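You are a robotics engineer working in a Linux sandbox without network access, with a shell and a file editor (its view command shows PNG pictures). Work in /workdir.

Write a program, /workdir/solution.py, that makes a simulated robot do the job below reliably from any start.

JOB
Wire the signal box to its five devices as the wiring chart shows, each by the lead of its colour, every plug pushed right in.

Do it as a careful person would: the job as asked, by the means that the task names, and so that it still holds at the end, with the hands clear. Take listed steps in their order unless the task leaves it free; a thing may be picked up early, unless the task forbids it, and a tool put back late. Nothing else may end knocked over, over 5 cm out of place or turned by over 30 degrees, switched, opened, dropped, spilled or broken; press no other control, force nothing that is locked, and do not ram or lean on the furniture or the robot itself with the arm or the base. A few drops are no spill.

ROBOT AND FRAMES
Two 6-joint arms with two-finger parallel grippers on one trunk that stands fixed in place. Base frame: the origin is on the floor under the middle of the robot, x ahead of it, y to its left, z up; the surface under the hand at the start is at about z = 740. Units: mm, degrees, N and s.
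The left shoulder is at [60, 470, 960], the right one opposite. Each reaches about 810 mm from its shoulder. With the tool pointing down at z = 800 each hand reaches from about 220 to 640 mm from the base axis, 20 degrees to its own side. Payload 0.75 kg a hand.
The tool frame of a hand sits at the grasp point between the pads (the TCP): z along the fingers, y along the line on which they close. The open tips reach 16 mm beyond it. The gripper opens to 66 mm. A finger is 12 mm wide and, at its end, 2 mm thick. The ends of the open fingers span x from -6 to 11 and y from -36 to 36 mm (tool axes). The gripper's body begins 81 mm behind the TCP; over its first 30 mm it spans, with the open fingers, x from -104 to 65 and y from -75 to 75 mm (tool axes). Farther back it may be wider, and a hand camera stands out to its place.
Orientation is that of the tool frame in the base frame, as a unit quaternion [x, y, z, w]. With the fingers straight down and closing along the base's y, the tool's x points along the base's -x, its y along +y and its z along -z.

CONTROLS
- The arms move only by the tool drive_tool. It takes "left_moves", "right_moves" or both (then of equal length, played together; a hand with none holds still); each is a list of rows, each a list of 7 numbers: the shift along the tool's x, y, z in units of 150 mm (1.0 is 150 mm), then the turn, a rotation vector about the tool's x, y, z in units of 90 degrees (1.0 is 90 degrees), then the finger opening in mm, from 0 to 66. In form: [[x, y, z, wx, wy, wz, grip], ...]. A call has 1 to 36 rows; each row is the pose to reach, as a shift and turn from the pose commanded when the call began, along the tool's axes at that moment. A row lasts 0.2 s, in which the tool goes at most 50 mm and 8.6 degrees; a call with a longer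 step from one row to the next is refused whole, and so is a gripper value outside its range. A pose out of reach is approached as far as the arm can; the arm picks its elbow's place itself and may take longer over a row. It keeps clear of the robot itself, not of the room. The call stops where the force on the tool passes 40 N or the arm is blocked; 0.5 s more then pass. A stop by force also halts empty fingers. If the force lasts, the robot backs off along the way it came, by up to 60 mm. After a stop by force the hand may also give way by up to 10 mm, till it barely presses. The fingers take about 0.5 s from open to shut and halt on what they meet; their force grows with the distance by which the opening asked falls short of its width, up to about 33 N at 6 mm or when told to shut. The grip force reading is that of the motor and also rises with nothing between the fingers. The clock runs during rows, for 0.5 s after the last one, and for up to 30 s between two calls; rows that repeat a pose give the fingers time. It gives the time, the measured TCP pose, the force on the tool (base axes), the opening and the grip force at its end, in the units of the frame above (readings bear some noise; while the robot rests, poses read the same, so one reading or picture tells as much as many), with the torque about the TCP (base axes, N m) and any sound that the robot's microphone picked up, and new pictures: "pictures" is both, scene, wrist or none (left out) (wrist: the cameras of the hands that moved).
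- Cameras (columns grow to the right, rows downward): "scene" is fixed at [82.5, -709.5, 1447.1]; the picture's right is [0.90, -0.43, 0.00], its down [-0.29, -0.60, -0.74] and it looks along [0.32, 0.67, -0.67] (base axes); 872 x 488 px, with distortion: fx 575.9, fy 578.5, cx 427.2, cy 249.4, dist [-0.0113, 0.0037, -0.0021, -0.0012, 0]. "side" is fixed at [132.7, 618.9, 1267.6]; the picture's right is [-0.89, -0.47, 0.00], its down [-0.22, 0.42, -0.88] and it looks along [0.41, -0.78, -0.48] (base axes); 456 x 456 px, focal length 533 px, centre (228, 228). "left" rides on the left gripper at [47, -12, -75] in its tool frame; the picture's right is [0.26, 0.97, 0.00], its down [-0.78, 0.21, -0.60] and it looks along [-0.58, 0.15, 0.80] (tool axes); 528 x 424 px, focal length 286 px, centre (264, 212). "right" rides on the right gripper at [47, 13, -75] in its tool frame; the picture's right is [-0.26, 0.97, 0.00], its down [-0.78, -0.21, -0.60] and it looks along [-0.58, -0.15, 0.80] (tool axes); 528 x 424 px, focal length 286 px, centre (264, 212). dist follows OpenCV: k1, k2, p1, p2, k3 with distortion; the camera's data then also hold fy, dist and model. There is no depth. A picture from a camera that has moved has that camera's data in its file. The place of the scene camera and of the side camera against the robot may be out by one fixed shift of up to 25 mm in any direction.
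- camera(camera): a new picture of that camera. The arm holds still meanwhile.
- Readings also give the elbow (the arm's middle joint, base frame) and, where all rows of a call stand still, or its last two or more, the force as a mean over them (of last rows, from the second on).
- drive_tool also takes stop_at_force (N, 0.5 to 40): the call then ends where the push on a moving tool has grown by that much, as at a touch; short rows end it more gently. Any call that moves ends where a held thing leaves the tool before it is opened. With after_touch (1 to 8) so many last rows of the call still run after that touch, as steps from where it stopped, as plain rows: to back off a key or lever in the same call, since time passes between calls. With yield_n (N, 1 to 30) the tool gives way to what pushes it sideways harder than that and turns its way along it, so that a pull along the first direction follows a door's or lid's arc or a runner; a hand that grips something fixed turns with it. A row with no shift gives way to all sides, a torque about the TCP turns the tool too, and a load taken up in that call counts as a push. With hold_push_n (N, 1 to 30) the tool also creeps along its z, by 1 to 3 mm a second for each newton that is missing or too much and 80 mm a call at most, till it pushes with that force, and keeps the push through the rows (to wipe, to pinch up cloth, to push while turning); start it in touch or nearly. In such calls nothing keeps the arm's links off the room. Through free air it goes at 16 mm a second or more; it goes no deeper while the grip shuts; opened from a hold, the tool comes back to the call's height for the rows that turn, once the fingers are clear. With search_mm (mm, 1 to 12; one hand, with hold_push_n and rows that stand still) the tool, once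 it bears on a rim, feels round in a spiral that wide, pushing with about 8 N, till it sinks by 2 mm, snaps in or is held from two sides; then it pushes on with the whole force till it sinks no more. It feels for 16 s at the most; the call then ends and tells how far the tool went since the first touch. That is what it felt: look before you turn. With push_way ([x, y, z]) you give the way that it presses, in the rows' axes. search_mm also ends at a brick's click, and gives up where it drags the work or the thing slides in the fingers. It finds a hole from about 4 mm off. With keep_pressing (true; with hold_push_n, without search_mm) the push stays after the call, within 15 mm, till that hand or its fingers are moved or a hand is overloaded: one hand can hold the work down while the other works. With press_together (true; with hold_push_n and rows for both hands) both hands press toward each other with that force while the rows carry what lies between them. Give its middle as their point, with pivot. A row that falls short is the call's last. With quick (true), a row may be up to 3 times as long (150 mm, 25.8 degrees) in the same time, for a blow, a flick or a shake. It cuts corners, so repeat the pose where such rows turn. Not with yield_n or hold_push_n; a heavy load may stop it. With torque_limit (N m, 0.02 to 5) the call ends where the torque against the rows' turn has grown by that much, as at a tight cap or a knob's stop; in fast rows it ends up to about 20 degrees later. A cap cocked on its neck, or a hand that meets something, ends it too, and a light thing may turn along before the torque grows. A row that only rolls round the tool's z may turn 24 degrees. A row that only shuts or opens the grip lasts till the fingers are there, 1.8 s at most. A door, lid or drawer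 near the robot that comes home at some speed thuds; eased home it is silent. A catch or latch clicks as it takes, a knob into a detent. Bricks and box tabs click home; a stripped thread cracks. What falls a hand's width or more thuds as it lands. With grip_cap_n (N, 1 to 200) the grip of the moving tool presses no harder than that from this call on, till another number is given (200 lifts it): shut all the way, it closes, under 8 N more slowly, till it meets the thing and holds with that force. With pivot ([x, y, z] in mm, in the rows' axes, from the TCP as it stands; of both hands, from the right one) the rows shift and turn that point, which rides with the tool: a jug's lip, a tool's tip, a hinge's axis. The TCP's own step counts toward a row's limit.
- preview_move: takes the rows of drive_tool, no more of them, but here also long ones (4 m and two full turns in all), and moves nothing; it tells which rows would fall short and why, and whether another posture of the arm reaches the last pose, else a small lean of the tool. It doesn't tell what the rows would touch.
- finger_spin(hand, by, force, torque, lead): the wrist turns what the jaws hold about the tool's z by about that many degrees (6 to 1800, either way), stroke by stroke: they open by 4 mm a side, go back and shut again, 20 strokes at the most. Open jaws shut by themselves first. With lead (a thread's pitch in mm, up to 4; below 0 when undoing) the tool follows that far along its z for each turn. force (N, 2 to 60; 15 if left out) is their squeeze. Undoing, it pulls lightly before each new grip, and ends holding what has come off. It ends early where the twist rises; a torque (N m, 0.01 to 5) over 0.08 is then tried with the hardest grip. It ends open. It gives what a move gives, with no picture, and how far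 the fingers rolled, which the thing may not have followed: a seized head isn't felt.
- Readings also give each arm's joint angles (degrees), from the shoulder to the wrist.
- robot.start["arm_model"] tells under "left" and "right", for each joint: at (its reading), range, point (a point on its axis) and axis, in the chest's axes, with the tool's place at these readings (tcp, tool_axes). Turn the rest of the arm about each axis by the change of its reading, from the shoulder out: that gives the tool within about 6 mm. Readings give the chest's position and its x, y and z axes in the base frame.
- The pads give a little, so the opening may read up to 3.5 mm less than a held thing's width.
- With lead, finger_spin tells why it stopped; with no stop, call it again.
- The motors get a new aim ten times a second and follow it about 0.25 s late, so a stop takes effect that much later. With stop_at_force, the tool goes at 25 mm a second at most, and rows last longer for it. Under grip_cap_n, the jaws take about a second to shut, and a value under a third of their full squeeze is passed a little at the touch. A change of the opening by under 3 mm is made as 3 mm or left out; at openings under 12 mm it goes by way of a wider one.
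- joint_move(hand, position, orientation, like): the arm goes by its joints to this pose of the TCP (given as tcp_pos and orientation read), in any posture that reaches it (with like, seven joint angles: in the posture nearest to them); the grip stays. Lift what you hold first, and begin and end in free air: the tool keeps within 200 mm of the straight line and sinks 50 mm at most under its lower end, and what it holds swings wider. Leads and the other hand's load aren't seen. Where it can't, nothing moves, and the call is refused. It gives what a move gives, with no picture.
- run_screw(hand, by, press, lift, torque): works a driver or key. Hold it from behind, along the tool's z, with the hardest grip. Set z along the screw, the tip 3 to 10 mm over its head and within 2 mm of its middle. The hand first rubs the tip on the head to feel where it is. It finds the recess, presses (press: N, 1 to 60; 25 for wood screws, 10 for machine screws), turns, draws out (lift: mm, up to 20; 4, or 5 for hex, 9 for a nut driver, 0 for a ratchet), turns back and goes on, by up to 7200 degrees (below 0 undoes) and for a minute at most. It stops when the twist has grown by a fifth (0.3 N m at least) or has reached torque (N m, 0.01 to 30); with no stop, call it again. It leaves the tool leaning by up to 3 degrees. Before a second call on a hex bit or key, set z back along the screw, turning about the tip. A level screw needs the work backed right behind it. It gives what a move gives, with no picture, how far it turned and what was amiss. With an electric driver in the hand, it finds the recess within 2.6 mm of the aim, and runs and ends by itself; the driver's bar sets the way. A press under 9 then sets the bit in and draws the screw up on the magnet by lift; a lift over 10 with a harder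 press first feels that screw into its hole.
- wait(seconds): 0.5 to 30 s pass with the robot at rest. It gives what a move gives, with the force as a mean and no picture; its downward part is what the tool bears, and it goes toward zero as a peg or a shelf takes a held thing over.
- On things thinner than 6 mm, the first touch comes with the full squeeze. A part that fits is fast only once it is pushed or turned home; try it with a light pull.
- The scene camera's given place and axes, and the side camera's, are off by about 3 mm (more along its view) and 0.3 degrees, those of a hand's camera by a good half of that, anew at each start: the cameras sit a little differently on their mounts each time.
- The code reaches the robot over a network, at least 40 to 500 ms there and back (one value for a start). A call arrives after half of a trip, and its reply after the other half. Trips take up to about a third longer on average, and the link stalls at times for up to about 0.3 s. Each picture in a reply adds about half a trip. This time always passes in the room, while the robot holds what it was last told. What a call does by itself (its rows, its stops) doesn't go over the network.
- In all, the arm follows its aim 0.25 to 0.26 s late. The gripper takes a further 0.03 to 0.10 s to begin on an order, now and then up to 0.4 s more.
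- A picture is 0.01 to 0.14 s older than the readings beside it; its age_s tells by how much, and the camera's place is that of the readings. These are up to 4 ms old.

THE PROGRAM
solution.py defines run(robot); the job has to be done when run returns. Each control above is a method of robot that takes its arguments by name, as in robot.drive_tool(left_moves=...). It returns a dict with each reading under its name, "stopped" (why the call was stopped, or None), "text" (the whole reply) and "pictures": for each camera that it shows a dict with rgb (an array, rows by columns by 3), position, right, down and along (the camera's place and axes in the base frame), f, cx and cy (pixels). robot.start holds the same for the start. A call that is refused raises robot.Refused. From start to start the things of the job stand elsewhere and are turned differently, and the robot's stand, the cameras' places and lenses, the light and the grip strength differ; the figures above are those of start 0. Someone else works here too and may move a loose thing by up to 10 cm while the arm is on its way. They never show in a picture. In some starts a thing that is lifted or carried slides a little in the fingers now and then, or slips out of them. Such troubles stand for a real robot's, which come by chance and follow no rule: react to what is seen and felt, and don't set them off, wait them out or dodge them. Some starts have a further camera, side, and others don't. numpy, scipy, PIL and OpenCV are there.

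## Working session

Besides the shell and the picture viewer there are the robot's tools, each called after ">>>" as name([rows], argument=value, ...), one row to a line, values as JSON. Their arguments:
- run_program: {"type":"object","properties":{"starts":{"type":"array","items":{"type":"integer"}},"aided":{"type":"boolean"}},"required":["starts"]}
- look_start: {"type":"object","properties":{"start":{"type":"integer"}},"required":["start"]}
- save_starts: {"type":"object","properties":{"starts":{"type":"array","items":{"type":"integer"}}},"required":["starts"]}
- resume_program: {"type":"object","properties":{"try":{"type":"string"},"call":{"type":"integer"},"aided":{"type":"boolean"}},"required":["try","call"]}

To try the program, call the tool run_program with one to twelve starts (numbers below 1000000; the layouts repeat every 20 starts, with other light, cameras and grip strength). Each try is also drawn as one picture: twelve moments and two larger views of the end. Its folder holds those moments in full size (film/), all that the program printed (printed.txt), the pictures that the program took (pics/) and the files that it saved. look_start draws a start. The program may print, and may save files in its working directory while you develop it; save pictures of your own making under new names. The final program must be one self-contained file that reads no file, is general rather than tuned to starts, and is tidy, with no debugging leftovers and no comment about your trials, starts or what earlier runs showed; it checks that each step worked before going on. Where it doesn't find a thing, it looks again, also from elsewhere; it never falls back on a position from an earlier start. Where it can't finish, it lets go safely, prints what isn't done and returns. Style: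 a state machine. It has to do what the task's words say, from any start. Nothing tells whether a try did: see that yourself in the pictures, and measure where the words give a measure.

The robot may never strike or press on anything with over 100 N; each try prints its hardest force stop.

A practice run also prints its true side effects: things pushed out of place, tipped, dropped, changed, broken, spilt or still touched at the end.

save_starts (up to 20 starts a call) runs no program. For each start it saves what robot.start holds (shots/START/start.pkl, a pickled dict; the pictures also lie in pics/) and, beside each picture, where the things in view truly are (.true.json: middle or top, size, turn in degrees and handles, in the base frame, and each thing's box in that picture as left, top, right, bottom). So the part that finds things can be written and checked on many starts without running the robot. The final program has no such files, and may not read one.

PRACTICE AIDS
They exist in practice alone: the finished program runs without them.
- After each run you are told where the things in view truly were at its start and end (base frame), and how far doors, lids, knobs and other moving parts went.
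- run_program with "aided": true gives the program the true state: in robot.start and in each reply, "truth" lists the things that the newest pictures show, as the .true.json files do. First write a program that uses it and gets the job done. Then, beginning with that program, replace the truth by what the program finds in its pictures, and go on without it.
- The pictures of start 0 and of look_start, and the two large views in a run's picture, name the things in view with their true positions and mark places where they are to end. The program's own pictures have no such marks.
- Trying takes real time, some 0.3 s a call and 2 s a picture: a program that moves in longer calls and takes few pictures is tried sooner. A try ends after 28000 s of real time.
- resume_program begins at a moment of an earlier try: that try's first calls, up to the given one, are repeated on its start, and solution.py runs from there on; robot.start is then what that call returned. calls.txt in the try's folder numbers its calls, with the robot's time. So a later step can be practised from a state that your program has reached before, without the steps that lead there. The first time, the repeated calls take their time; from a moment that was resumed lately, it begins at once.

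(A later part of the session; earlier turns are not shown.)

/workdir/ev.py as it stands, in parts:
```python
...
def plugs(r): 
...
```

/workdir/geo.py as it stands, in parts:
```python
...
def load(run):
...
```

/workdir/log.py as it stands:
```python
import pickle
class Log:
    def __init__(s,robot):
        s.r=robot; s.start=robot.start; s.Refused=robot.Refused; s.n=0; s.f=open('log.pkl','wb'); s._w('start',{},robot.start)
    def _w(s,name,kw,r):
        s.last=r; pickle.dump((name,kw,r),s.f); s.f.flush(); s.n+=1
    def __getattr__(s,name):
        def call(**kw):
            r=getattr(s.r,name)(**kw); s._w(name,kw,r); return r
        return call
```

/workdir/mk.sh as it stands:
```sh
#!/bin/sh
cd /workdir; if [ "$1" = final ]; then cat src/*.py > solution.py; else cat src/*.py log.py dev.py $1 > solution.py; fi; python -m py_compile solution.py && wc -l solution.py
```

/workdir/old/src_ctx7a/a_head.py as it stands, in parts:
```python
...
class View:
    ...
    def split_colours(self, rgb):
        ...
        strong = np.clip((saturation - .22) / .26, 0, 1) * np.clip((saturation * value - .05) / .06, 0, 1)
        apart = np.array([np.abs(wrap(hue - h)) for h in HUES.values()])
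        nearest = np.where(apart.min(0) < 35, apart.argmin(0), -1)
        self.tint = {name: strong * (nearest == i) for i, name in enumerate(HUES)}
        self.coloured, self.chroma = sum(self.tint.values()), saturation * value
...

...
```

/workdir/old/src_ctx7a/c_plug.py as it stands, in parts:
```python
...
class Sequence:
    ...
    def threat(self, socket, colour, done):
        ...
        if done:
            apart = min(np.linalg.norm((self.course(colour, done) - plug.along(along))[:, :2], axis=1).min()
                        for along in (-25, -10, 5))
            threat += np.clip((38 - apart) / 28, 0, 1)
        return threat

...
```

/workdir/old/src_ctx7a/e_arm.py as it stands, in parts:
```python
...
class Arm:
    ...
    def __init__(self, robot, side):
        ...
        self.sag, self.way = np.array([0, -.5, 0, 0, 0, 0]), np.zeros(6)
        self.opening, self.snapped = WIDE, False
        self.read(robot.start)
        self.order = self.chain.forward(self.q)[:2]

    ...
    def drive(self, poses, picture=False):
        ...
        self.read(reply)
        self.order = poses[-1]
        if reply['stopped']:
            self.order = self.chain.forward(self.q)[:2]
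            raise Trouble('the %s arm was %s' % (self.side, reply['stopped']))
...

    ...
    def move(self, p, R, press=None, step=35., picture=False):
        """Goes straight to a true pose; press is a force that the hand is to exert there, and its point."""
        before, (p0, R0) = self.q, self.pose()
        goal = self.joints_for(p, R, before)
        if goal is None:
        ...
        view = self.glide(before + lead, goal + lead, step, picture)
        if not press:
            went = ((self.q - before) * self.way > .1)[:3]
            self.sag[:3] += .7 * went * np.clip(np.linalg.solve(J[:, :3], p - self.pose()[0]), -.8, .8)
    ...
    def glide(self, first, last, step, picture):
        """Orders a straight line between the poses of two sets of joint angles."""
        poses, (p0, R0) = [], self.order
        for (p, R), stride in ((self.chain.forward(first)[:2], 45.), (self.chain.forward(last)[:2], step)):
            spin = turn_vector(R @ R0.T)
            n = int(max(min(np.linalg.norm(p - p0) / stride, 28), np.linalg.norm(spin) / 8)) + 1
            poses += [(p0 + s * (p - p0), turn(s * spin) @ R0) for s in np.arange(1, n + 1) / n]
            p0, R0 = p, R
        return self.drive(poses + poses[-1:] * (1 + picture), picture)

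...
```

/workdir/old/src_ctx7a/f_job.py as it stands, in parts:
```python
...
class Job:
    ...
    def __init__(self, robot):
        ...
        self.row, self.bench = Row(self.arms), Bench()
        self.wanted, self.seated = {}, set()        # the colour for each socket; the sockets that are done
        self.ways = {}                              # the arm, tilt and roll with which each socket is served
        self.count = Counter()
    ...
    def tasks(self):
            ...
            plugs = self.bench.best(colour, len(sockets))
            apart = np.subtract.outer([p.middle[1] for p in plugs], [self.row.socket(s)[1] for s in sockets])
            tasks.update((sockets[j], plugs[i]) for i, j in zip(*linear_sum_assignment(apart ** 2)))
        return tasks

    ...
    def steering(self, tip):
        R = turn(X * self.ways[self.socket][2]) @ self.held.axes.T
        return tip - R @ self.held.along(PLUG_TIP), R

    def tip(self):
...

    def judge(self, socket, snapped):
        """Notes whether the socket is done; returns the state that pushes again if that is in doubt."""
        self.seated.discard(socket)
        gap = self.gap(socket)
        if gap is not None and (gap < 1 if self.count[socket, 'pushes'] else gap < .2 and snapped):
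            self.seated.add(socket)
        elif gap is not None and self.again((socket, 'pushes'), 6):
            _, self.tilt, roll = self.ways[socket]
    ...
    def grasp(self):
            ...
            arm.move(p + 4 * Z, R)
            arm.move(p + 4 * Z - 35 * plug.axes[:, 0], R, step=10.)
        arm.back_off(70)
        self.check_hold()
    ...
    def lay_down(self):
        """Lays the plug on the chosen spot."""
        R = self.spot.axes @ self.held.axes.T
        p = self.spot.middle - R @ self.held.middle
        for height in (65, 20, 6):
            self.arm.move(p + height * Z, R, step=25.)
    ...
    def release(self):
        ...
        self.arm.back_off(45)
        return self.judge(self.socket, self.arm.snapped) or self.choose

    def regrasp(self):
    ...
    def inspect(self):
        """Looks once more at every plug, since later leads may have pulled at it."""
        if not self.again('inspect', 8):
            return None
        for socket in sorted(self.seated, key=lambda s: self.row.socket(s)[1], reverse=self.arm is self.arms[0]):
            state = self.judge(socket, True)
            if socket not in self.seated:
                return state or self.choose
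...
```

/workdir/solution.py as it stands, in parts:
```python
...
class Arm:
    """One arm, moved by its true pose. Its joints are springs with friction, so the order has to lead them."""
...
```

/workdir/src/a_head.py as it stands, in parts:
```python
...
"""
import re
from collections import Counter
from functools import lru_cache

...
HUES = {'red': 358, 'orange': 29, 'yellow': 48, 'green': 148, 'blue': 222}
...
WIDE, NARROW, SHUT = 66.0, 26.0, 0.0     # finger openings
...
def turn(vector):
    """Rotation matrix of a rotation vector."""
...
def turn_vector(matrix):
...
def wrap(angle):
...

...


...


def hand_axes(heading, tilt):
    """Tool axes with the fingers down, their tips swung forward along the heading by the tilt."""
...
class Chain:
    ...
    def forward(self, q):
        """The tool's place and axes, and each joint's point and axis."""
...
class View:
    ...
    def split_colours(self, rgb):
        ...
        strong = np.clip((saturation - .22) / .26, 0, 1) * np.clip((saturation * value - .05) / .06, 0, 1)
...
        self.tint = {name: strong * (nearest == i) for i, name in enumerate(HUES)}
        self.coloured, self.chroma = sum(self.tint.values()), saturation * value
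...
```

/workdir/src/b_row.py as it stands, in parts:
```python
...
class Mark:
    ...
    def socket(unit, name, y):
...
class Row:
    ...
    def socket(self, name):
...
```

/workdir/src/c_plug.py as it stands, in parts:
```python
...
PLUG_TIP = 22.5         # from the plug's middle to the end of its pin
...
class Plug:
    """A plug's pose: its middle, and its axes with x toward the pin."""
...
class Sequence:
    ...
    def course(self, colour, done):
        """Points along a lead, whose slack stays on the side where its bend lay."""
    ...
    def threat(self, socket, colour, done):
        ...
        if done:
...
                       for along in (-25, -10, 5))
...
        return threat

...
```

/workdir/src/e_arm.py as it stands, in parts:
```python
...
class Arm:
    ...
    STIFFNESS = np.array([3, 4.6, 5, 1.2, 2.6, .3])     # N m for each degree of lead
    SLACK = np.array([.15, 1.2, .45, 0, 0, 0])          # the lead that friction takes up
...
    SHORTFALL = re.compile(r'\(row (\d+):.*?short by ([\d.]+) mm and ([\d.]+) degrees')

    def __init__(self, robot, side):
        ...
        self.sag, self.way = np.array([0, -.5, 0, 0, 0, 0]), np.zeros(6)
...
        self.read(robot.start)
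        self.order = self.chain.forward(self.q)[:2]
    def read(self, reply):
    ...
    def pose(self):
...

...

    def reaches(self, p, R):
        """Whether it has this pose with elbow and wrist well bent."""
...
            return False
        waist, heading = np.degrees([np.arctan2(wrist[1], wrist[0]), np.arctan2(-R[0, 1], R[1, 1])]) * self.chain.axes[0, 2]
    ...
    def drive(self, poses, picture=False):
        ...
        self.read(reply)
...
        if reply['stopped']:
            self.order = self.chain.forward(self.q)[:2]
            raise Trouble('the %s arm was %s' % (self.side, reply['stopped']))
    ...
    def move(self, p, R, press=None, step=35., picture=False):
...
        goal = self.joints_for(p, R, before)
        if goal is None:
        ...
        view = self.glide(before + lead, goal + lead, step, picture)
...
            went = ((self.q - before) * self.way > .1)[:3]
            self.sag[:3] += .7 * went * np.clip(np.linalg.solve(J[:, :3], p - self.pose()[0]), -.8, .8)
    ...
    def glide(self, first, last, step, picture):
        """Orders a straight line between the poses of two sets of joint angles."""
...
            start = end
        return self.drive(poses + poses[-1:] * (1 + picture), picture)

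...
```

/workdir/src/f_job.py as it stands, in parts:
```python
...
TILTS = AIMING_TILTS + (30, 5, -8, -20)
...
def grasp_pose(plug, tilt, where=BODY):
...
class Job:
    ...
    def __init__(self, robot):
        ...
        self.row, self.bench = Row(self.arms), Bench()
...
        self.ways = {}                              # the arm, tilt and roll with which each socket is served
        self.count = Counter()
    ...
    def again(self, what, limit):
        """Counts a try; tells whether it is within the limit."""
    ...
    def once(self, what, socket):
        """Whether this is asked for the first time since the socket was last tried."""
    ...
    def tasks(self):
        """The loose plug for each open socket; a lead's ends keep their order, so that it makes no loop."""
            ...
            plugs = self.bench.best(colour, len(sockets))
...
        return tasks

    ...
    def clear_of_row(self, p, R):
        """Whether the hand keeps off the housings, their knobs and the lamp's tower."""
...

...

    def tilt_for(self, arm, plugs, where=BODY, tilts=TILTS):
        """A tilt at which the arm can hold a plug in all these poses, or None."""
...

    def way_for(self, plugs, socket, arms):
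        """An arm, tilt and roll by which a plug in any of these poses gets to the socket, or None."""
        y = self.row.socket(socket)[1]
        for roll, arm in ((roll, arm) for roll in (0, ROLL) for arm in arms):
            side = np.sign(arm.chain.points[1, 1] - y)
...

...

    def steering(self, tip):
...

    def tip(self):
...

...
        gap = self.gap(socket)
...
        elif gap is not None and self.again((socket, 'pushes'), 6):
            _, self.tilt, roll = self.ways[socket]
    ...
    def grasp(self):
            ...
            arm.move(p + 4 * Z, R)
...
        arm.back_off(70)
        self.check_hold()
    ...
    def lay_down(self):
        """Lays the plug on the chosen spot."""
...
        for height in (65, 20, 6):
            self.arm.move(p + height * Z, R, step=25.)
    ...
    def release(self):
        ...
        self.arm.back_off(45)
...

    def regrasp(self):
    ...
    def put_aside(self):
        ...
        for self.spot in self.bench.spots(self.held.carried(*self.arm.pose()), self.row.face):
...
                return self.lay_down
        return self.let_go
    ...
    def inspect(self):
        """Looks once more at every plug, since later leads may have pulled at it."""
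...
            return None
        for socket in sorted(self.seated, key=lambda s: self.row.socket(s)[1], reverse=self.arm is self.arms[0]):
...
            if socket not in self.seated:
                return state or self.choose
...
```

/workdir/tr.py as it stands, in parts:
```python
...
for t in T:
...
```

```bash
cd /workdir; cp -r src old/src_ctx7a; python - <<'E'
def edit(p, pairs):
    s=open(p).read()
    for a,b in pairs:
        assert s.count(a)==1, (p,a,s.count(a))
        s=s.replace(a,b)
    open(p,'w').write(s)
edit('src/a_head.py',[
('from collections import Counter\n','import re\nfrom collections import Counter\n'),
('''def hand_axes(heading, tilt):''','''def apart(first, last):
    """The distance and the angle between two poses."""
    return np.linalg.norm([last[0] - first[0], turn_vector(last[1] @ first[1].T)], axis=1)


def between(first, last, share):
    """The pose at a share of the straight way from one pose to another."""
    (p0, R0), (p1, R1) = first, last
    return p0 + share * (p1 - p0), turn(share * turn_vector(R1 @ R0.T)) @ R0


def hand_axes(heading, tilt):'''),
('''        apart = np.array([np.abs(wrap(hue - h)) for h in HUES.values()])
        nearest = np.where(apart.min(0) < 35, apart.argmin(0), -1)
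''','''        off = np.array([np.abs(wrap(hue - h)) for h in HUES.values()])
        nearest = np.where(off.min(0) < 35, off.argmin(0), -1)
''')])
edit('src/c_plug.py',[
('''            apart = min(np.linalg.norm((self.course(colour, done) - plug.along(along))[:, :2], axis=1).min()
                        for along in (-25, -10, 5))
            threat += np.clip((38 - apart) / 28, 0, 1)
''','''            room = min(np.linalg.norm((self.course(colour, done) - plug.along(along))[:, :2], axis=1).min()
                       for along in (-25, -10, 5))
            threat += np.clip((38 - room) / 28, 0, 1)
''')])
edit('src/e_arm.py',[
('''    SLACK = np.array([.15, 1.2, .45, 0, 0, 0])          # the lead that friction takes up
''','''    SLACK = np.array([.15, 1.2, .45, 0, 0, 0])          # the lead that friction takes up
    STRETCH = 600.0                                     # from shoulder to wrist, the elbow still a little bent
    SHORTFALL = re.compile(r'\\(row (\\d+):.*?short by ([\\d.]+) mm and ([\\d.]+) degrees')
'''),
('''        self.opening, self.snapped = WIDE, False
''','''        self.opening, self.snapped, self.fell_short = WIDE, False, False
'''),
('''    def reaches(self, p, R):
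        """Whether it has this pose with elbow and wrist well bent."""
        wrist = p - 200 * R[:, 2] - self.chain.points[1]
        if np.linalg.norm(wrist) > 606:
''','''    def wrist(self, p, R):
        """The wrist's place for a pose, counted from the shoulder."""
        return p - self.stand_error - 200 * R[:, 2] - self.chain.points[1]

    def reaches(self, p, R):
        """Whether it has this pose with elbow and wrist well bent."""
        wrist = self.wrist(p, R)
        if np.linalg.norm(wrist) > self.STRETCH:
'''),
('''        self.order = poses[-1]
        if reply['stopped']:
''','''        shortfall = self.SHORTFALL.search(reply['text'])
        self.order, self.fell_short = poses[-1], bool(shortfall)
        if shortfall:       # the order then stays as far into that row as the arm could follow
            row, missing = int(shortfall[1]), np.array(shortfall.groups()[1:], float)
            ends = ([(p0, R0)] + poses)[row - 1:row + 1]
            size = apart(*ends)
            self.order = between(*ends, max(0, 1 - missing @ size / max(size @ size, 1e-6)))
        if reply['stopped']:
'''),
('''        """Goes straight to a true pose; press is a force that the hand is to exert there, and its point."""
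        before, (p0, R0) = self.q, self.pose()
''','''        """Goes straight to a true pose, or as near as it reaches; press is a force to exert there, and its point."""
        before, (p0, R0), wrist = self.q, self.pose(), self.wrist(p, R)
        p = p - wrist * max(0, 1 - self.STRETCH / np.linalg.norm(wrist))
'''),
('''        if not press:
            went''','''        if not press and not self.fell_short:
            went'''),
('''        poses, (p0, R0) = [], self.order
        for (p, R), stride in ((self.chain.forward(first)[:2], 45.), (self.chain.forward(last)[:2], step)):
            spin = turn_vector(R @ R0.T)
            n = int(max(min(np.linalg.norm(p - p0) / stride, 28), np.linalg.norm(spin) / 8)) + 1
            poses += [(p0 + s * (p - p0), turn(s * spin) @ R0) for s in np.arange(1, n + 1) / n]
            p0, R0 = p, R
''','''        poses, start = [], self.order
        for end, stride in ((self.chain.forward(first)[:2], 45.), (self.chain.forward(last)[:2], step)):
            distance, angle = apart(start, end)
            n = int(max(min(distance / stride, 28), angle / 8)) + 1
            poses += [between(start, end, share) for share in np.arange(1, n + 1) / n]
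            start = end
''')])
edit('src/f_job.py',[
('''        self.wanted, self.seated = {}, set()        # the colour for each socket; the sockets that are done
''','''        self.wanted = {}                            # the colour for each socket
        self.seated = {}                            # the sockets that are done, with the gap last seen at each
'''),
('''            apart = np.subtract.outer([p.middle[1] for p in plugs], [self.row.socket(s)[1] for s in sockets])
            tasks.update((sockets[j], plugs[i]) for i, j in zip(*linear_sum_assignment(apart ** 2)))
''','''            shifts = np.subtract.outer([p.middle[1] for p in plugs], [self.row.socket(s)[1] for s in sockets])
            tasks.update((sockets[j], plugs[i]) for i, j in zip(*linear_sum_assignment(shifts ** 2)))
'''),
('''    def tilt_for(self, arm, plugs, where=BODY, tilts=TILTS):
        """A tilt at which the arm can hold a plug in all these poses, or None."""
        for tilt in tilts:
            poses = [grasp_pose(plug, tilt, where) for plug in plugs]
            if all(self.clear_of_row(p, R) and arm.reaches(p, R) and arm.reaches(p - 80 * R[:, 2], R) for p, R in poses):
                return tilt
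        return None
''','''    def can_work(self, arm, p, R):
        """Whether the hand gets to this pose and can draw back from it."""
        return self.clear_of_row(p, R) and arm.reaches(p, R) and arm.reaches(p - 80 * R[:, 2], R)

    def tilt_for(self, arm, plugs, where=BODY, tilts=TILTS):
        """A tilt at which the arm can hold a plug in all these poses, or None."""
        return next((tilt for tilt in tilts if all(self.can_work(arm, *grasp_pose(plug, tilt, where)) for plug in plugs)), None)
'''),
('''    def steering(self, tip):
''','''    def laying(self, spot):
        """The hand's pose that puts the held plug into this pose."""
        R = spot.axes @ self.held.axes.T
        return spot.middle - R @ self.held.middle, R

    def steering(self, tip):
'''),
('''        R = turn(X * self.ways[self.socket][2]) @ self.held.axes.T
        return tip - R @ self.held.along(PLUG_TIP), R
''','''        return self.laying(Plug(self.held.colour, tip - PLUG_TIP * X, turn(X * self.ways[self.socket][2])))
'''),
('''    def judge(self, socket, snapped):
        """Notes whether the socket is done; returns the state that pushes again if that is in doubt."""
        self.seated.discard(socket)
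        gap = self.gap(socket)
        if gap is not None and (gap < 1 if self.count[socket, 'pushes'] else gap < .2 and snapped):
            self.seated.add(socket)
''','''    def judge(self, socket, limit):
        """Notes the socket as done if its gap is under the limit; else returns the state that pushes again, if any."""
        self.seated.pop(socket, None)
        gap = self.gap(socket)
        if gap is not None and gap < limit:
            self.seated[socket] = gap
'''),
('''            arm.move(p + 4 * Z - 35 * plug.axes[:, 0], R, step=10.)
''','''            arm.move(p + 4 * Z - 35 * turn(Z * np.clip(plug.heading, -45, 45))[:, 0], R, step=10.)
'''),
('''        R = self.spot.axes @ self.held.axes.T
        p = self.spot.middle - R @ self.held.middle
        for height''','''        p, R = self.laying(self.spot)
        for height'''),
('''        return self.judge(self.socket, self.arm.snapped) or self.choose
''','''        limit = 1 if self.count[self.socket, 'pushes'] else .2 if self.arm.snapped else -np.inf
        return self.judge(self.socket, limit) or self.choose
'''),
('''            R = self.spot.axes @ self.held.axes.T
            if self.arm.reaches(self.spot.middle - R @ self.held.middle, R):
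''','''            if self.can_work(self.arm, *self.laying(self.spot)):
'''),
('''        if not self.again('inspect', 8):''','''        if not self.again('inspect', 15):'''),
('''            state = self.judge(socket, True)
''','''            state = self.judge(socket, self.seated[socket] + (.55 if self.once('check', socket) else 1))
''')])
E
./mk.sh; grep -n "apart" src/*.py; sed -n '/def inspect/,/def finish/p' src/f_job.py
```

```text
1507 solution.py
src/a_head.py:48:def apart(first, last):
src/e_arm.py:64:            size = apart(*ends)
src/e_arm.py:105:            distance, angle = apart(start, end)
    def inspect(self):
        """Looks once more at every plug, since later leads may have pulled at it."""
        if not self.again('inspect', 15):
            return None
        for socket in sorted(self.seated, key=lambda s: self.row.socket(s)[1], reverse=self.arm is self.arms[0]):
            state = self.judge(socket, self.seated[socket] + (.55 if self.once('check', socket) else 1))
            if socket not in self.seated:
                return state or self.choose
        return None

    def finish(self):
```

```bash
cd /workdir; ./mk.sh; grep -c "SHORTFALL" solution.py; python - <<'E'
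import solution as S
for t in ["left hand out of reach, approached as far as the arm can: row 7 (row 7: the arm would meet the robot's body; short by 10.0 mm and 0.0 degrees)",
          "left hand out of reach, approached as far as the arm can: row 1 (row 1: joint 2 at its end (1 is at the shoulder); short by 4.0 mm and 1.0 degrees)",
          "stopped in row 4 (right hand): the force on the tool passed its limit at 41 N"]:
    m=S.Arm.SHORTFALL.search(t); print(m and m.groups())
E
```

```text
1507 solution.py
2
('7', '10.0', '0.0')
('1', '4.0', '1.0')
None
```

>>> run_program(starts=[41,61,53,56,42,40,48,50,39,51], aided=true)

```text
start 41: the program ran to its end; ended at 922 s after 580 calls; force stops 1, the hardest at 43 N; side effects: none; picture: runs/022_start41/film.png
truly, at the start (base frame, mm): green lead middle [291.0, 161.0, 743.0]; green plug middle [425.0, 168.0, 748.0], turned -101.0 degrees; green plug middle [412.0, 104.0, 748.0], turned -101.0 degrees; yellow lead middle [343.0, 80.0, 743.0]; yellow plug middle [481.0, 72.0, 748.0], turned -115.0 degrees; yellow plug middle [453.0, 13.0, 748.0], turned -115.0 degrees; blue lead middle [354.0, -278.0, 743.0]; blue plug middle [488.0, -263.0, 748.0], turned -97.0 degrees; blue plug middle [479.0, -328.0, 748.0], turned -97.0 degrees; orange lead middle [335.0, -155.0, 743.0]; orange plug middle [433.0, -63.0, 748.0], turned -61.0 degrees; orange plug middle [465.0, -121.0, 748.0], turned -61.0 degrees; red lead middle [323.0, -398.0, 743.0]; red plug middle [454.0, -371.0, 748.0], turned -93.0 degrees; red plug middle [451.0, -437.0, 748.0], turned -93.0 degrees; wiring chart middle [747.0, -142.0, 908.0], turned -93.0 degrees
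truly, at the end (base frame, mm): green lead middle [407.0, -5.0, 761.0]; green plug middle [533.0, 60.0, 782.0], turned -90.0 degrees; green plug middle [533.0, -40.0, 782.0], turned -90.0 degrees; yellow lead middle [424.0, 10.0, 767.0]; yellow plug middle [533.0, 150.0, 782.0], turned -90.0 degrees; yellow plug middle [533.0, -120.0, 782.0], turned -90.0 degrees; blue lead middle [422.0, -207.0, 762.0]; blue plug middle [533.0, -80.0, 782.0], turned -90.0 degrees; blue plug middle [534.0, -290.0, 782.0], turned -90.0 degrees; orange lead middle [416.0, -255.0, 763.0]; orange plug middle [533.0, -200.0, 781.0], turned -90.0 degrees; orange plug middle [534.0, -365.0, 782.0], turned -91.0 degrees; red lead middle [432.0, -278.0, 765.0]; red plug middle [533.0, -160.0, 781.0], turned -91.0 degrees; red plug middle [533.0, -439.0, 782.0], turned -93.0 degrees
END 10 581 calls

start 61: the program ran to its end; ended at 914 s after 487 calls; force stops 2, the hardest at 40 N; side effects: none; picture: runs/022_start61/film.png
truly, at the start (base frame, mm): green lead middle [291.0, 161.0, 743.0]; green plug middle [425.0, 168.0, 748.0], turned -101.0 degrees; green plug middle [412.0, 103.0, 748.0], turned -101.0 degrees; yellow lead middle [343.0, 80.0, 743.0]; yellow plug middle [481.0, 72.0, 748.0], turned -115.0 degrees; yellow plug middle [453.0, 13.0, 748.0], turned -115.0 degrees; blue lead middle [354.0, -278.0, 743.0]; blue plug middle [487.0, -263.0, 748.0], turned -97.0 degrees; blue plug middle [479.0, -328.0, 748.0], turned -97.0 degrees; orange lead middle [335.0, -155.0, 743.0]; orange plug middle [433.0, -63.0, 748.0], turned -61.0 degrees; orange plug middle [465.0, -121.0, 748.0], turned -61.0 degrees; red lead middle [322.0, -398.0, 743.0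]; red plug middle [454.0, -371.0, 748.0], turned -93.0 degrees; red plug middle [451.0, -437.0, 748.0], turned -93.0 degrees; wiring chart middle [747.0, -142.0, 908.0], turned -93.0 degrees
truly, at the end (base frame, mm): green lead middle [406.0, 10.0, 761.0]; green plug middle [533.0, 60.0, 783.0], turned -90.0 degrees; green plug middle [533.0, -40.0, 782.0], turned -91.0 degrees; yellow lead middle [425.0, 9.0, 763.0]; yellow plug middle [533.0, 150.0, 782.0], turned -90.0 degrees; yellow plug middle [533.0, -120.0, 782.0], turned -91.0 degrees; blue lead middle [423.0, -204.0, 763.0]; blue plug middle [534.0, -80.0, 782.0], turned -90.0 degrees; blue plug middle [533.0, -290.0, 782.0], turned -90.0 degrees; orange lead middle [415.0, -257.0, 766.0]; orange plug middle [533.0, -200.0, 782.0], turned -91.0 degrees; orange plug middle [533.0, -365.0, 782.0], turned -90.0 degrees; red lead middle [433.0, -280.0, 766.0]; red plug middle [533.0, -160.0, 781.0], turned -91.0 degrees; red plug middle [533.0, -440.0, 782.0], turned -91.0 degrees
END 10 488 calls

start 53: the program ran to its end; ended at 974 s after 598 calls; force stops 0; side effects: none; picture: runs/022_start53/film.png
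truly, at the start (base frame, mm): green lead middle [325.0, 119.0, 744.0]; green plug middle [444.0, 180.0, 748.0], turned -76.0 degrees; green plug middle [461.0, 116.0, 748.0], turned -79.0 degrees; yellow lead middle [283.0, 49.0, 744.0]; yellow plug middle [413.0, 12.0, 748.0], turned -119.0 degrees; yellow plug middle [380.0, -45.0, 748.0], turned -121.0 degrees; blue lead middle [303.0, -255.0, 743.0]; blue plug middle [433.0, -220.0, 748.0], turned -89.0 degrees; blue plug middle [434.0, -286.0, 748.0], turned -89.0 degrees; orange lead middle [349.0, -91.0, 743.0]; orange plug middle [484.0, -85.0, 748.0], turned -102.0 degrees; orange plug middle [470.0, -150.0, 748.0], turned -102.0 degrees; red lead middle [365.0, -467.0, 743.0]; red plug middle [462.0, -373.0, 748.0], turned -60.0 degrees; red plug middle [495.0, -431.0, 748.0], turned -60.0 degrees
truly, at the end (base frame, mm): green lead middle [430.0, -2.0, 762.0]; green plug middle [533.0, -40.0, 782.0], turned 89.0 degrees; green plug middle [533.0, 60.0, 783.0], turned 91.0 degrees; yellow lead middle [434.0, 0.0, 758.0]; yellow plug middle [533.0, 150.0, 781.0], turned -90.0 degrees; yellow plug middle [533.0, -120.0, 781.0], turned -89.0 degrees; blue lead middle [417.0, -202.0, 761.0]; blue plug middle [533.0, -80.0, 783.0], turned -89.0 degrees; blue plug middle [533.0, -290.0, 781.0], turned -90.0 degrees; orange lead middle [421.0, -247.0, 763.0]; orange plug middle [533.0, -200.0, 782.0], turned -90.0 degrees; orange plug middle [533.0, -365.0, 782.0], turned -90.0 degrees; red lead middle [425.0, -300.0, 766.0]; red plug middle [533.0, -160.0, 782.0], turned -90.0 degrees; red plug middle [533.0, -440.0, 782.0], turned -90.0 degrees
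END 10 599 calls

start 56: the program ran to its end; ended at 609 s after 346 calls; force stops 0; side effects: none; picture: runs/022_start56/film.png
truly, at the start (base frame, mm): green lead middle [272.0, 9.0, 743.0]; green plug middle [379.0, 90.0, 748.0], turned -67.0 degrees; green plug middle [405.0, 30.0, 748.0], turned -65.0 degrees; yellow lead middle [373.0, 41.0, 744.0]; yellow plug middle [495.0, 101.0, 748.0], turned -111.0 degrees; yellow plug middle [471.0, 39.0, 748.0], turned -111.0 degrees; blue lead middle [269.0, -236.0, 746.0]; blue plug middle [393.0, -184.0, 748.0], turned -75.0 degrees; blue plug middle [403.0, -243.0, 748.0], turned -82.0 degrees; orange lead middle [370.0, -248.0, 743.0]; orange plug middle [469.0, -156.0, 748.0], turned -61.0 degrees; orange plug middle [500.0, -215.0, 748.0], turned -62.0 degrees; red lead middle [284.0, -291.0, 744.0]; red plug middle [417.0, -322.0, 748.0], turned -118.0 degrees; red plug middle [384.0, -379.0, 748.0], turned -115.0 degrees
truly, at the end (base frame, mm): green lead middle [413.0, -18.0, 761.0]; green plug middle [533.0, 60.0, 782.0], turned -90.0 degrees; green plug middle [533.0, -40.0, 782.0], turned -90.0 degrees; yellow lead middle [450.0, -6.0, 769.0]; yellow plug middle [533.0, 150.0, 782.0], turned -89.0 degrees; yellow plug middle [533.0, -120.0, 782.0], turned -90.0 degrees; blue lead middle [414.0, -183.0, 760.0]; blue plug middle [533.0, -80.0, 782.0], turned -90.0 degrees; blue plug middle [533.0, -290.0, 782.0], turned -90.0 degrees; orange lead middle [410.0, -284.0, 760.0]; orange plug middle [533.0, -200.0, 782.0], turned -90.0 degrees; orange plug middle [533.0, -365.0, 782.0], turned -91.0 degrees; red lead middle [426.0, -300.0, 765.0]; red plug middle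 [533.0, -160.0, 782.0], turned -90.0 degrees; red plug middle [533.0, -440.0, 782.0], turned -91.0 degrees
END 10 347 calls

start 42: the program ran to its end; ended at 573 s after 355 calls; force stops 0; side effects: none; picture: runs/022_start42/film.png
truly, at the start (base frame, mm): green lead middle [290.0, 190.0, 743.0]; green plug middle [422.0, 167.0, 748.0], turned -114.0 degrees; green plug middle [396.0, 107.0, 748.0], turned -114.0 degrees; yellow lead middle [351.0, 26.0, 743.0]; yellow plug middle [476.0, 75.0, 748.0], turned -83.0 degrees; yellow plug middle [484.0, 9.0, 748.0], turned -83.0 degrees; blue lead middle [360.0, -271.0, 744.0]; blue plug middle [490.0, -245.0, 748.0], turned -93.0 degrees; blue plug middle [491.0, -302.0, 748.0], turned -90.0 degrees; orange lead middle [352.0, -210.0, 744.0]; orange plug middle [462.0, -132.0, 748.0], turned -68.0 degrees; orange plug middle [484.0, -192.0, 748.0], turned -69.0 degrees; red lead middle [370.0, -457.0, 743.0]; red plug middle [498.0, -417.0, 748.0], turned -87.0 degrees; red plug middle [502.0, -483.0, 748.0], turned -87.0 degrees; wiring chart middle [762.0, -119.0, 908.0], turned -92.0 degrees
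truly, at the end (base frame, mm): green lead middle [406.0, 9.0, 762.0]; green plug middle [533.0, 60.0, 782.0], turned -90.0 degrees; green plug middle [533.0, -39.0, 782.0], turned -91.0 degrees; yellow lead middle [425.0, 14.0, 761.0]; yellow plug middle [533.0, 150.0, 782.0], turned -90.0 degrees; yellow plug middle [533.0, -120.0, 782.0], turned -90.0 degrees; blue lead middle [470.0, -239.0, 780.0]; blue plug middle [533.0, -80.0, 782.0], turned -88.0 degrees; blue plug middle [533.0, -290.0, 782.0], turned -90.0 degrees; orange lead middle [414.0, -270.0, 756.0]; orange plug middle [533.0, -200.0, 781.0], turned -91.0 degrees; orange plug middle [533.0, -365.0, 782.0], turned -90.0 degrees; red lead middle [444.0, -321.0, 766.0]; red plug middle [533.0, -160.0, 782.0], turned -90.0 degrees; red plug middle [533.0, -440.0, 782.0], turned -90.0 degrees
END 10 356 calls

start 40: the program ran to its end; ended at 589 s after 379 calls; force stops 0; side effects: none; picture: runs/022_start40/film.png
truly, at the start (base frame, mm): green lead middle [378.0, 210.0, 743.0]; green plug middle [511.0, 233.0, 748.0], turned -94.0 degrees; green plug middle [506.0, 168.0, 748.0], turned -94.0 degrees; yellow lead middle [345.0, 32.0, 743.0]; yellow plug middle [479.0, 43.0, 748.0], turned -100.0 degrees; yellow plug middle [468.0, -22.0, 748.0], turned -100.0 degrees; blue lead middle [311.0, -230.0, 746.0]; blue plug middle [444.0, -255.0, 748.0], turned -113.0 degrees; blue plug middle [416.0, -314.0, 748.0], turned -113.0 degrees; orange lead middle [316.0, -207.0, 744.0]; orange plug middle [421.0, -122.0, 748.0], turned -65.0 degrees; orange plug middle [449.0, -186.0, 748.0], turned -64.0 degrees; red lead middle [367.0, -372.0, 743.0]; red plug middle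 [500.0, -392.0, 748.0], turned -113.0 degrees; red plug middle [475.0, -453.0, 748.0], turned -113.0 degrees; wiring chart middle [764.0, -114.0, 908.0], turned -93.0 degrees
truly, at the end (base frame, mm): green lead middle [406.0, 9.0, 763.0]; green plug middle [533.0, 60.0, 782.0], turned -90.0 degrees; green plug middle [533.0, -40.0, 782.0], turned -90.0 degrees; yellow lead middle [425.0, 14.0, 759.0]; yellow plug middle [533.0, 150.0, 782.0], turned -90.0 degrees; yellow plug middle [533.0, -120.0, 782.0], turned -90.0 degrees; blue lead middle [414.0, -185.0, 762.0]; blue plug middle [533.0, -80.0, 782.0], turned -90.0 degrees; blue plug middle [533.0, -290.0, 782.0], turned -90.0 degrees; orange lead middle [410.0, -278.0, 758.0]; orange plug middle [533.0, -200.0, 782.0], turned -90.0 degrees; orange plug middle [533.0, -365.0, 781.0], turned -90.0 degrees; red lead middle [425.0, -300.0, 766.0]; red plug middle [533.0, -160.0, 782.0], turned -89.0 degrees; red plug middle [533.0, -440.0, 782.0], turned -90.0 degrees
END 10 380 calls

start 48: the program ran to its end; ended at 677 s after 426 calls; force stops 0; side effects: none; picture: runs/022_start48/film.png
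truly, at the start (base frame, mm): green lead middle [273.0, 16.0, 743.0]; green plug middle [393.0, 76.0, 748.0], turned -78.0 degrees; green plug middle [407.0, 12.0, 748.0], turned -78.0 degrees; yellow lead middle [372.0, -32.0, 744.0]; yellow plug middle [475.0, 51.0, 748.0], turned -64.0 degrees; yellow plug middle [504.0, -9.0, 748.0], turned -64.0 degrees; blue lead middle [350.0, -351.0, 743.0]; blue plug middle [433.0, -245.0, 748.0], turned -55.0 degrees; blue plug middle [473.0, -297.0, 748.0], turned -52.0 degrees; orange lead middle [353.0, -162.0, 743.0]; orange plug middle [451.0, -70.0, 748.0], turned -61.0 degrees; orange plug middle [483.0, -127.0, 748.0], turned -61.0 degrees; red lead middle [275.0, -386.0, 745.0]; red plug middle [397.0, -326.0, 748.0], turned -75.0 degrees; red plug middle [408.0, -388.0, 748.0], turned -78.0 degrees
truly, at the end (base frame, mm): green lead middle [406.0, 9.0, 762.0]; green plug middle [533.0, 60.0, 782.0], turned -91.0 degrees; green plug middle [533.0, -40.0, 782.0], turned -89.0 degrees; yellow lead middle [442.0, -18.0, 773.0]; yellow plug middle [533.0, 150.0, 782.0], turned -89.0 degrees; yellow plug middle [534.0, -120.0, 782.0], turned -90.0 degrees; blue lead middle [418.0, -196.0, 761.0]; blue plug middle [533.0, -80.0, 782.0], turned -90.0 degrees; blue plug middle [534.0, -290.0, 782.0], turned -90.0 degrees; orange lead middle [433.0, -230.0, 770.0]; orange plug middle [533.0, -199.0, 782.0], turned -91.0 degrees; orange plug middle [534.0, -364.0, 782.0], turned -91.0 degrees; red lead middle [445.0, -267.0, 767.0]; red plug middle [534.0, -160.0, 782.0], turned -90.0 degrees; red plug middle [533.0, -439.0, 781.0], turned -91.0 degrees
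END 10 427 calls

start 50: the program ran to its end; ended at 809 s after 444 calls; force stops 0; side effects: none; picture: runs/022_start50/film.png
truly, at the start (base frame, mm): green lead middle [354.0, 142.0, 745.0]; green plug middle [460.0, 226.0, 748.0], turned -67.0 degrees; green plug middle [485.0, 167.0, 748.0], turned -60.0 degrees; yellow lead middle [332.0, 121.0, 745.0]; yellow plug middle [468.0, 96.0, 748.0], turned -111.0 degrees; yellow plug middle [431.0, 33.0, 748.0], turned -116.0 degrees; blue lead middle [287.0, -304.0, 744.0]; blue plug middle [391.0, -220.0, 748.0], turned -69.0 degrees; blue plug middle [421.0, -282.0, 748.0], turned -65.0 degrees; orange lead middle [371.0, -11.0, 743.0]; orange plug middle [505.0, -14.0, 748.0], turned -105.0 degrees; orange plug middle [488.0, -77.0, 748.0], turned -105.0 degrees; red lead middle [282.0, -318.0, 746.0]; red plug middle [405.0, -370.0, 748.0], turned -128.0 degrees; red plug middle [366.0, -424.0, 748.0], turned -129.0 degrees; wiring chart middle [747.0, -113.0, 908.0], turned -90.0 degrees
truly, at the end (base frame, mm): green lead middle [406.0, 11.0, 760.0]; green plug middle [533.0, 60.0, 782.0], turned -90.0 degrees; green plug middle [533.0, -40.0, 782.0], turned -89.0 degrees; yellow lead middle [424.0, 15.0, 764.0]; yellow plug middle [533.0, 150.0, 782.0], turned -89.0 degrees; yellow plug middle [533.0, -120.0, 782.0], turned -91.0 degrees; blue lead middle [425.0, -217.0, 767.0]; blue plug middle [533.0, -80.0, 782.0], turned -89.0 degrees; blue plug middle [534.0, -290.0, 782.0], turned -90.0 degrees; orange lead middle [417.0, -254.0, 762.0]; orange plug middle [534.0, -200.0, 782.0], turned -90.0 degrees; orange plug middle [534.0, -365.0, 782.0], turned -90.0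 degrees; red lead middle [429.0, -285.0, 770.0]; red plug middle [533.0, -160.0, 782.0], turned -89.0 degrees; red plug middle [534.0, -440.0, 782.0], turned -91.0 degrees
END 10 445 calls

start 39: the program ran to its end; ended at 845 s after 411 calls; force stops 2, the hardest at 40 N; side effects: none; picture: runs/022_start39/film.png
truly, at the start (base frame, mm): green lead middle [271.0, -7.0, 743.0]; green plug middle [368.0, 86.0, 748.0], turned -60.0 degrees; green plug middle [401.0, 28.0, 748.0], turned -60.0 degrees; yellow lead middle [377.0, 102.0, 747.0]; yellow plug middle [505.0, 63.0, 748.0], turned -126.0 degrees; yellow plug middle [467.0, 9.0, 748.0], turned -126.0 degrees; blue lead middle [324.0, -283.0, 743.0]; blue plug middle [429.0, -200.0, 748.0], turned -66.0 degrees; blue plug middle [456.0, -260.0, 748.0], turned -69.0 degrees; orange lead middle [302.0, -131.0, 743.0]; orange plug middle [430.0, -90.0, 748.0], turned -86.0 degrees; orange plug middle [434.0, -155.0, 748.0], turned -86.0 degrees; red lead middle [285.0, -323.0, 745.0]; red plug middle [414.0, -360.0, 748.0], turned -120.0 degrees; red plug middle [382.0, -417.0, 748.0], turned -119.0 degrees; wiring chart middle [757.0, -105.0, 908.0], turned -89.0 degrees
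truly, at the end (base frame, mm): green lead middle [405.0, 6.0, 761.0]; green plug middle [530.0, 60.0, 783.0], turned -91.0 degrees; green plug middle [533.0, -40.0, 782.0], turned -90.0 degrees; yellow lead middle [425.0, 10.0, 770.0]; yellow plug middle [533.0, 150.0, 782.0], turned -90.0 degrees; yellow plug middle [533.0, -120.0, 782.0], turned -90.0 degrees; blue lead middle [414.0, -185.0, 760.0]; blue plug middle [533.0, -80.0, 782.0], turned -90.0 degrees; blue plug middle [533.0, -290.0, 782.0], turned -91.0 degrees; orange lead middle [410.0, -284.0, 762.0]; orange plug middle [533.0, -200.0, 782.0], turned -91.0 degrees; orange plug middle [533.0, -365.0, 782.0], turned -90.0 degrees; red lead middle [426.0, -299.0, 765.0]; red plug middle [533.0, -160.0, 782.0], turned -90.0 degrees; red plug middle [533.0, -440.0, 782.0], turned -90.0 degrees
Not done: the green lead is not plugged into CHUCK.
END 9 412 calls

start 51: the program ran to its end; ended at 646 s after 381 calls; force stops 0; side effects: none; picture: runs/022_start51/film.png
truly, at the start (base frame, mm): green lead middle [288.0, 163.0, 743.0]; green plug middle [420.0, 189.0, 748.0], turned -93.0 degrees; green plug middle [417.0, 123.0, 748.0], turned -93.0 degrees; yellow lead middle [361.0, 0.0, 743.0]; yellow plug middle [489.0, 42.0, 748.0], turned -86.0 degrees; yellow plug middle [493.0, -24.0, 748.0], turned -86.0 degrees; blue lead middle [339.0, -236.0, 743.0]; blue plug middle [471.0, -265.0, 748.0], turned -116.0 degrees; blue plug middle [441.0, -324.0, 748.0], turned -116.0 degrees; orange lead middle [324.0, -111.0, 743.0]; orange plug middle [458.0, -93.0, 748.0], turned -97.0 degrees; orange plug middle [450.0, -159.0, 748.0], turned -97.0 degrees; red lead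 middle [335.0, -394.0, 743.0]; red plug middle [466.0, -365.0, 748.0], turned -92.0 degrees; red plug middle [464.0, -431.0, 748.0], turned -92.0 degrees; stores carton middle [794.0, -437.0, 771.0], turned -89.0 degrees
truly, at the end (base frame, mm): green lead middle [406.0, 11.0, 762.0]; green plug middle [533.0, 60.0, 782.0], turned -91.0 degrees; green plug middle [533.0, -40.0, 782.0], turned -90.0 degrees; yellow lead middle [425.0, 15.0, 761.0]; yellow plug middle [533.0, 150.0, 782.0], turned -90.0 degrees; yellow plug middle [533.0, -120.0, 782.0], turned -90.0 degrees; blue lead middle [422.0, -209.0, 764.0]; blue plug middle [533.0, -80.0, 782.0], turned -89.0 degrees; blue plug middle [533.0, -290.0, 782.0], turned -90.0 degrees; orange lead middle [415.0, -257.0, 767.0]; orange plug middle [533.0, -200.0, 782.0], turned -90.0 degrees; orange plug middle [533.0, -365.0, 782.0], turned -90.0 degrees; red lead middle [432.0, -280.0, 767.0]; red plug middle [533.0, -160.0, 782.0], turned -90.0 degrees; red plug middle [533.0, -440.0, 782.0], turned -91.0 degrees
END 10 382 calls
```

```bash
cd /workdir; n=$(grep -n -m1 "plan  green->CHUCK" runs/022_start39/states.txt | cut -d: -f1); awk -v n=$n 'NR>=n' runs/022_start39/states.txt | grep -n -E "CHUCK|TROUBLE|regrasp|put_aside|inspect|search|peer| l (aim|feel|push|grasp)" | cut -c1-150 | head -70; grep -h TROUBLE runs/022_start{41,61,53}/states.txt | cut -c1-140
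```

```text
1:204 l approach  2c  0.3s > plan  green->CHUCK [ 375   89] 54 own 0.88 AHEAD pinch [   0  105    0   28]
3:213 l grasp     9c  0.0s > lay_down  w 14.8
9:231 l grasp     9c  0.0s > lay_down  w 14.8
27:280 l grasp    11c  0.1s > carry  w 14.8
29:283 l aim       2c  0.9s > feel  hole [ 0.3 -0.1] held [-11.1   0.2  15.7] [ 0.  -0.2  0.4]
30:289 l feel      6c  0.0s > push  tip [ 6.1 -0.1 -0.3] F [-13.9   5.4  -1.1] snap False
31:292 l push      3c  0.0s > release  tip [11.8 -0.6 -0.6] F [-26.6   7.1   1. ] snap True
34:296 l choose    0c  0.0s > approach  green->CHUCK [ 475  219] 76 own 0.95 pinch [ 0  0  0  0]
35:297 l approach  1c  0.2s > plan  green->CHUCK [ 474  220] 73 own 0.93 pinch [ 0  0  0  0]
37:306 l grasp     9c  0.0s > carry  w 15.1
39:309 l aim       2c  0.7s > feel  hole [-0.1 -0.2] held [-11.4   0.6  15.7] [-0.   4.8  0.2]
40:314 l feel      5c  0.0s > push  tip [ 6.1  0.1  0.6] F [-13.1   8.   -0.7] snap False
41:320 l push      6c  0.0s > aim  tip [12.3 -0.9 -0.3] F [-28.1   2.9 -12.3] snap False
42:321 aim TROUBLE Trouble('the left arm was stopped in row 5 (left hand): the force on the tool passed its limit at 40 N (the readings are from after
43:322 l recover   1c  0.0s > put_aside  
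44:323 put_aside TROUBLE Trouble('the left arm was stopped in row 5 (left hand): the force on the tool passed its limit at 40 N (the readings are from
47:328 l choose    0c  0.0s > approach  green->CHUCK [ 442  155] 66 own 0.95 pinch [ 0  0  0  0]
49:329 l choose    0c  0.0s > search  CHUCK
50:342 r search   13c  1.1s > choose  
52:342 r choose    0c  0.0s > search  CHUCK
53:356 r search   14c  1.4s > choose  
55:356 r choose    0c  0.0s > search  CHUCK
56:370 r search   14c  1.1s > choose  
58:370 r choose    0c  0.0s > search  CHUCK
59:384 r search   14c  1.0s > choose  
61:384 r choose    0c  0.0s > search  CHUCK
62:398 r search   14c  1.2s > choose  
64:398 r choose    0c  0.0s > inspect  
74:408 l inspect  10c  2.3s > None  
348 lay_down TROUBLE Trouble('the right arm was stopped in row 4 (right hand): the held thing left the tool; the commanded pose is now the m
374 let_go TROUBLE Trouble('the right arm was stopped in row 5 (right hand): the force on the tool passed its limit at 43 N (the readings ar
340 aim TROUBLE Trouble('the right arm was stopped in row 5 (right hand): the force on the tool passed its limit at 40 N (the readings are f
```

```bash
cd /workdir; python tr.py 022_start39 310-328; python - <<'E'
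from geo import *
L=load('022_start39')
for i in list(range(309,329)):
    print(i,L[i][2]['left_gripper_width'],[(t['centre'],t.get('yaw'),t.get('tilt')) for t in L[i][2].get('truth',[]) if t['name']=='green plug' and t['centre'][1]>20], 'SNAP'*('heard' in L[i][2]['text']))
E
python show.py 022_start39 297 308 309 328 n=2 k=1.2
```

```text
310 p [ 497.4   54.7  791.3] e [-0.5  0.9 -1.1] er [ 0.2  0.7  0.2] F [-0.5 -0.1  2.1] pr None tip [-15.7  -2.7  -1.6] w 15.1 
311 p [ 503.4   56.2  791.3] e [ 1.  -0.4 -0.5] er [-0.1  0.2  0.3] F [-4.2  4.   1.6] pr None tip [-8.1 -2.5 -0.7] w 15.1 
312 p [ 508.4   57.5  791.3] e [-0.1  0.3 -0. ] er [-0.3  0.2  0.3] F [-4.3  3.9  2.6] pr None tip [-4.2 -0.5 -0.2] w 15.1 
313 p [ 515.4   59.2  791.3] e [ 0.8 -1.   0.9] er [-0.4 -0.1  0.2] F [-7.5  7.7  0.2] pr None tip [ 3.9 -0.2  1. ] w 15.1 
314 p [ 517.3   58.5  791.3] e [ 1.3  0.1  0.7] er [-0.2  0.1 -0. ] F [-13.1   8.   -0.7] pr 6 tip [ 6.1  0.1  0.6] w 15.1 
315 p [ 519.5   58.5  791.9] e [ 1.5  0.1 -0.1] er [-0.1  0.  -0.3] F [-16.3   6.9  -0.1] pr 12 tip [ 8.6 -0.1  0.5] w 14.8 
316 p [ 522.    58.5  791.9] e [ 0.6 -0.3 -0.3] er [-0.2  0.1 -0.1] F [-25.5   9.8   0.9] pr 16 tip [10.1 -0.3  0.2] w 14.8 
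317 p [ 523.5   58.5  791.9] e [-0.3 -0.6 -0.6] er [ 0.1  0.3 -0.1] F [-29.9  11.9   0.9] pr 20 tip [10.8 -0.6 -0.1] w 14.8 
318 p [ 524.2   58.5  791.9] e [-0.8 -0.4 -1.2] er [-0.   0.2 -0.1] F [-10.1 -12.4  -3. ] pr 23 tip [11.  -0.4 -0.8] w 14.8 
319 p [ 524.4   58.5  791.9] e [ 0.1 -0.5 -1.1] er [ 0.   0.1 -0.4] F [-26.2   3.8 -11.5] pr 26 tip [12.2 -0.7 -0.6] w 14.8 
320 p [ 525.6   58.5  791.9] e [-0.8 -0.7 -0.8] er [-0.1  0.2 -0.4] F [-28.1   2.9 -12.3] pr 29 tip [12.3 -0.9 -0.3] w 14.8 
327 p [ 498.2   62.3  833.9] e [ 3.8  2.2 -1.8] er [ 0.1 -0.1 -0. ] F [ 7.4 -7.9 -2.3] pr None tip [-10.1   5.2  42. ] w 25.8 
328 p [ 480.1   63.5  870. ] e [ 0.7  0.1  0.9] er [ 0.2 -0.3 -0.4] F [ 6.4 -7.3 -1.3] pr None tip [-31.2   4.1  81.1] w 65.8 
309 15.1 [([493.0, 59.0, 784.0], -89.0, 82)] 
310 15.1 [([504.0, 56.0, 782.0], -89.0, 87)] 
311 15.1 [([511.0, 57.0, 782.0], -89.0, 87)] 
312 15.1 [([515.0, 59.0, 783.0], -89.0, 87)] 
313 15.1 [([523.0, 59.0, 784.0], -89.0, 87)] 
314 15.1 [([525.0, 60.0, 783.0], -90.0, 87)] 
315 14.8 [([527.0, 60.0, 783.0], -90.0, 86)] 
316 14.8 [([529.0, 60.0, 783.0], -90.0, 86)] 
317 14.8 [([529.0, 60.0, 783.0], -90.0, 86)] 
318 14.8 [([530.0, 60.0, 783.0], -90.0, 87)] 
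319 14.8 [([531.0, 60.0, 783.0], -91.0, 87)] 
320 14.8 [([531.0, 60.0, 783.0], -91.0, 86)] 
321 15.1 [([531.0, 61.0, 783.0], -92.0, 86)] 
322 14.8 [([531.0, 60.0, 783.0], -92.0, 86)] 
323 15.1 [([531.0, 61.0, 783.0], -93.0, 86)] 
324 14.8 [([531.0, 61.0, 783.0], -92.0, 86)] 
325 14.8 [([531.0, 61.0, 783.0], -92.0, 86)] 
326 25.8 [([530.0, 60.0, 783.0], -91.0, 88)] 
327 25.8 [([530.0, 60.0, 783.0], -91.0, 88)] 
328 65.8 [([530.0, 60.0, 783.0], -91.0, 88)] 
```

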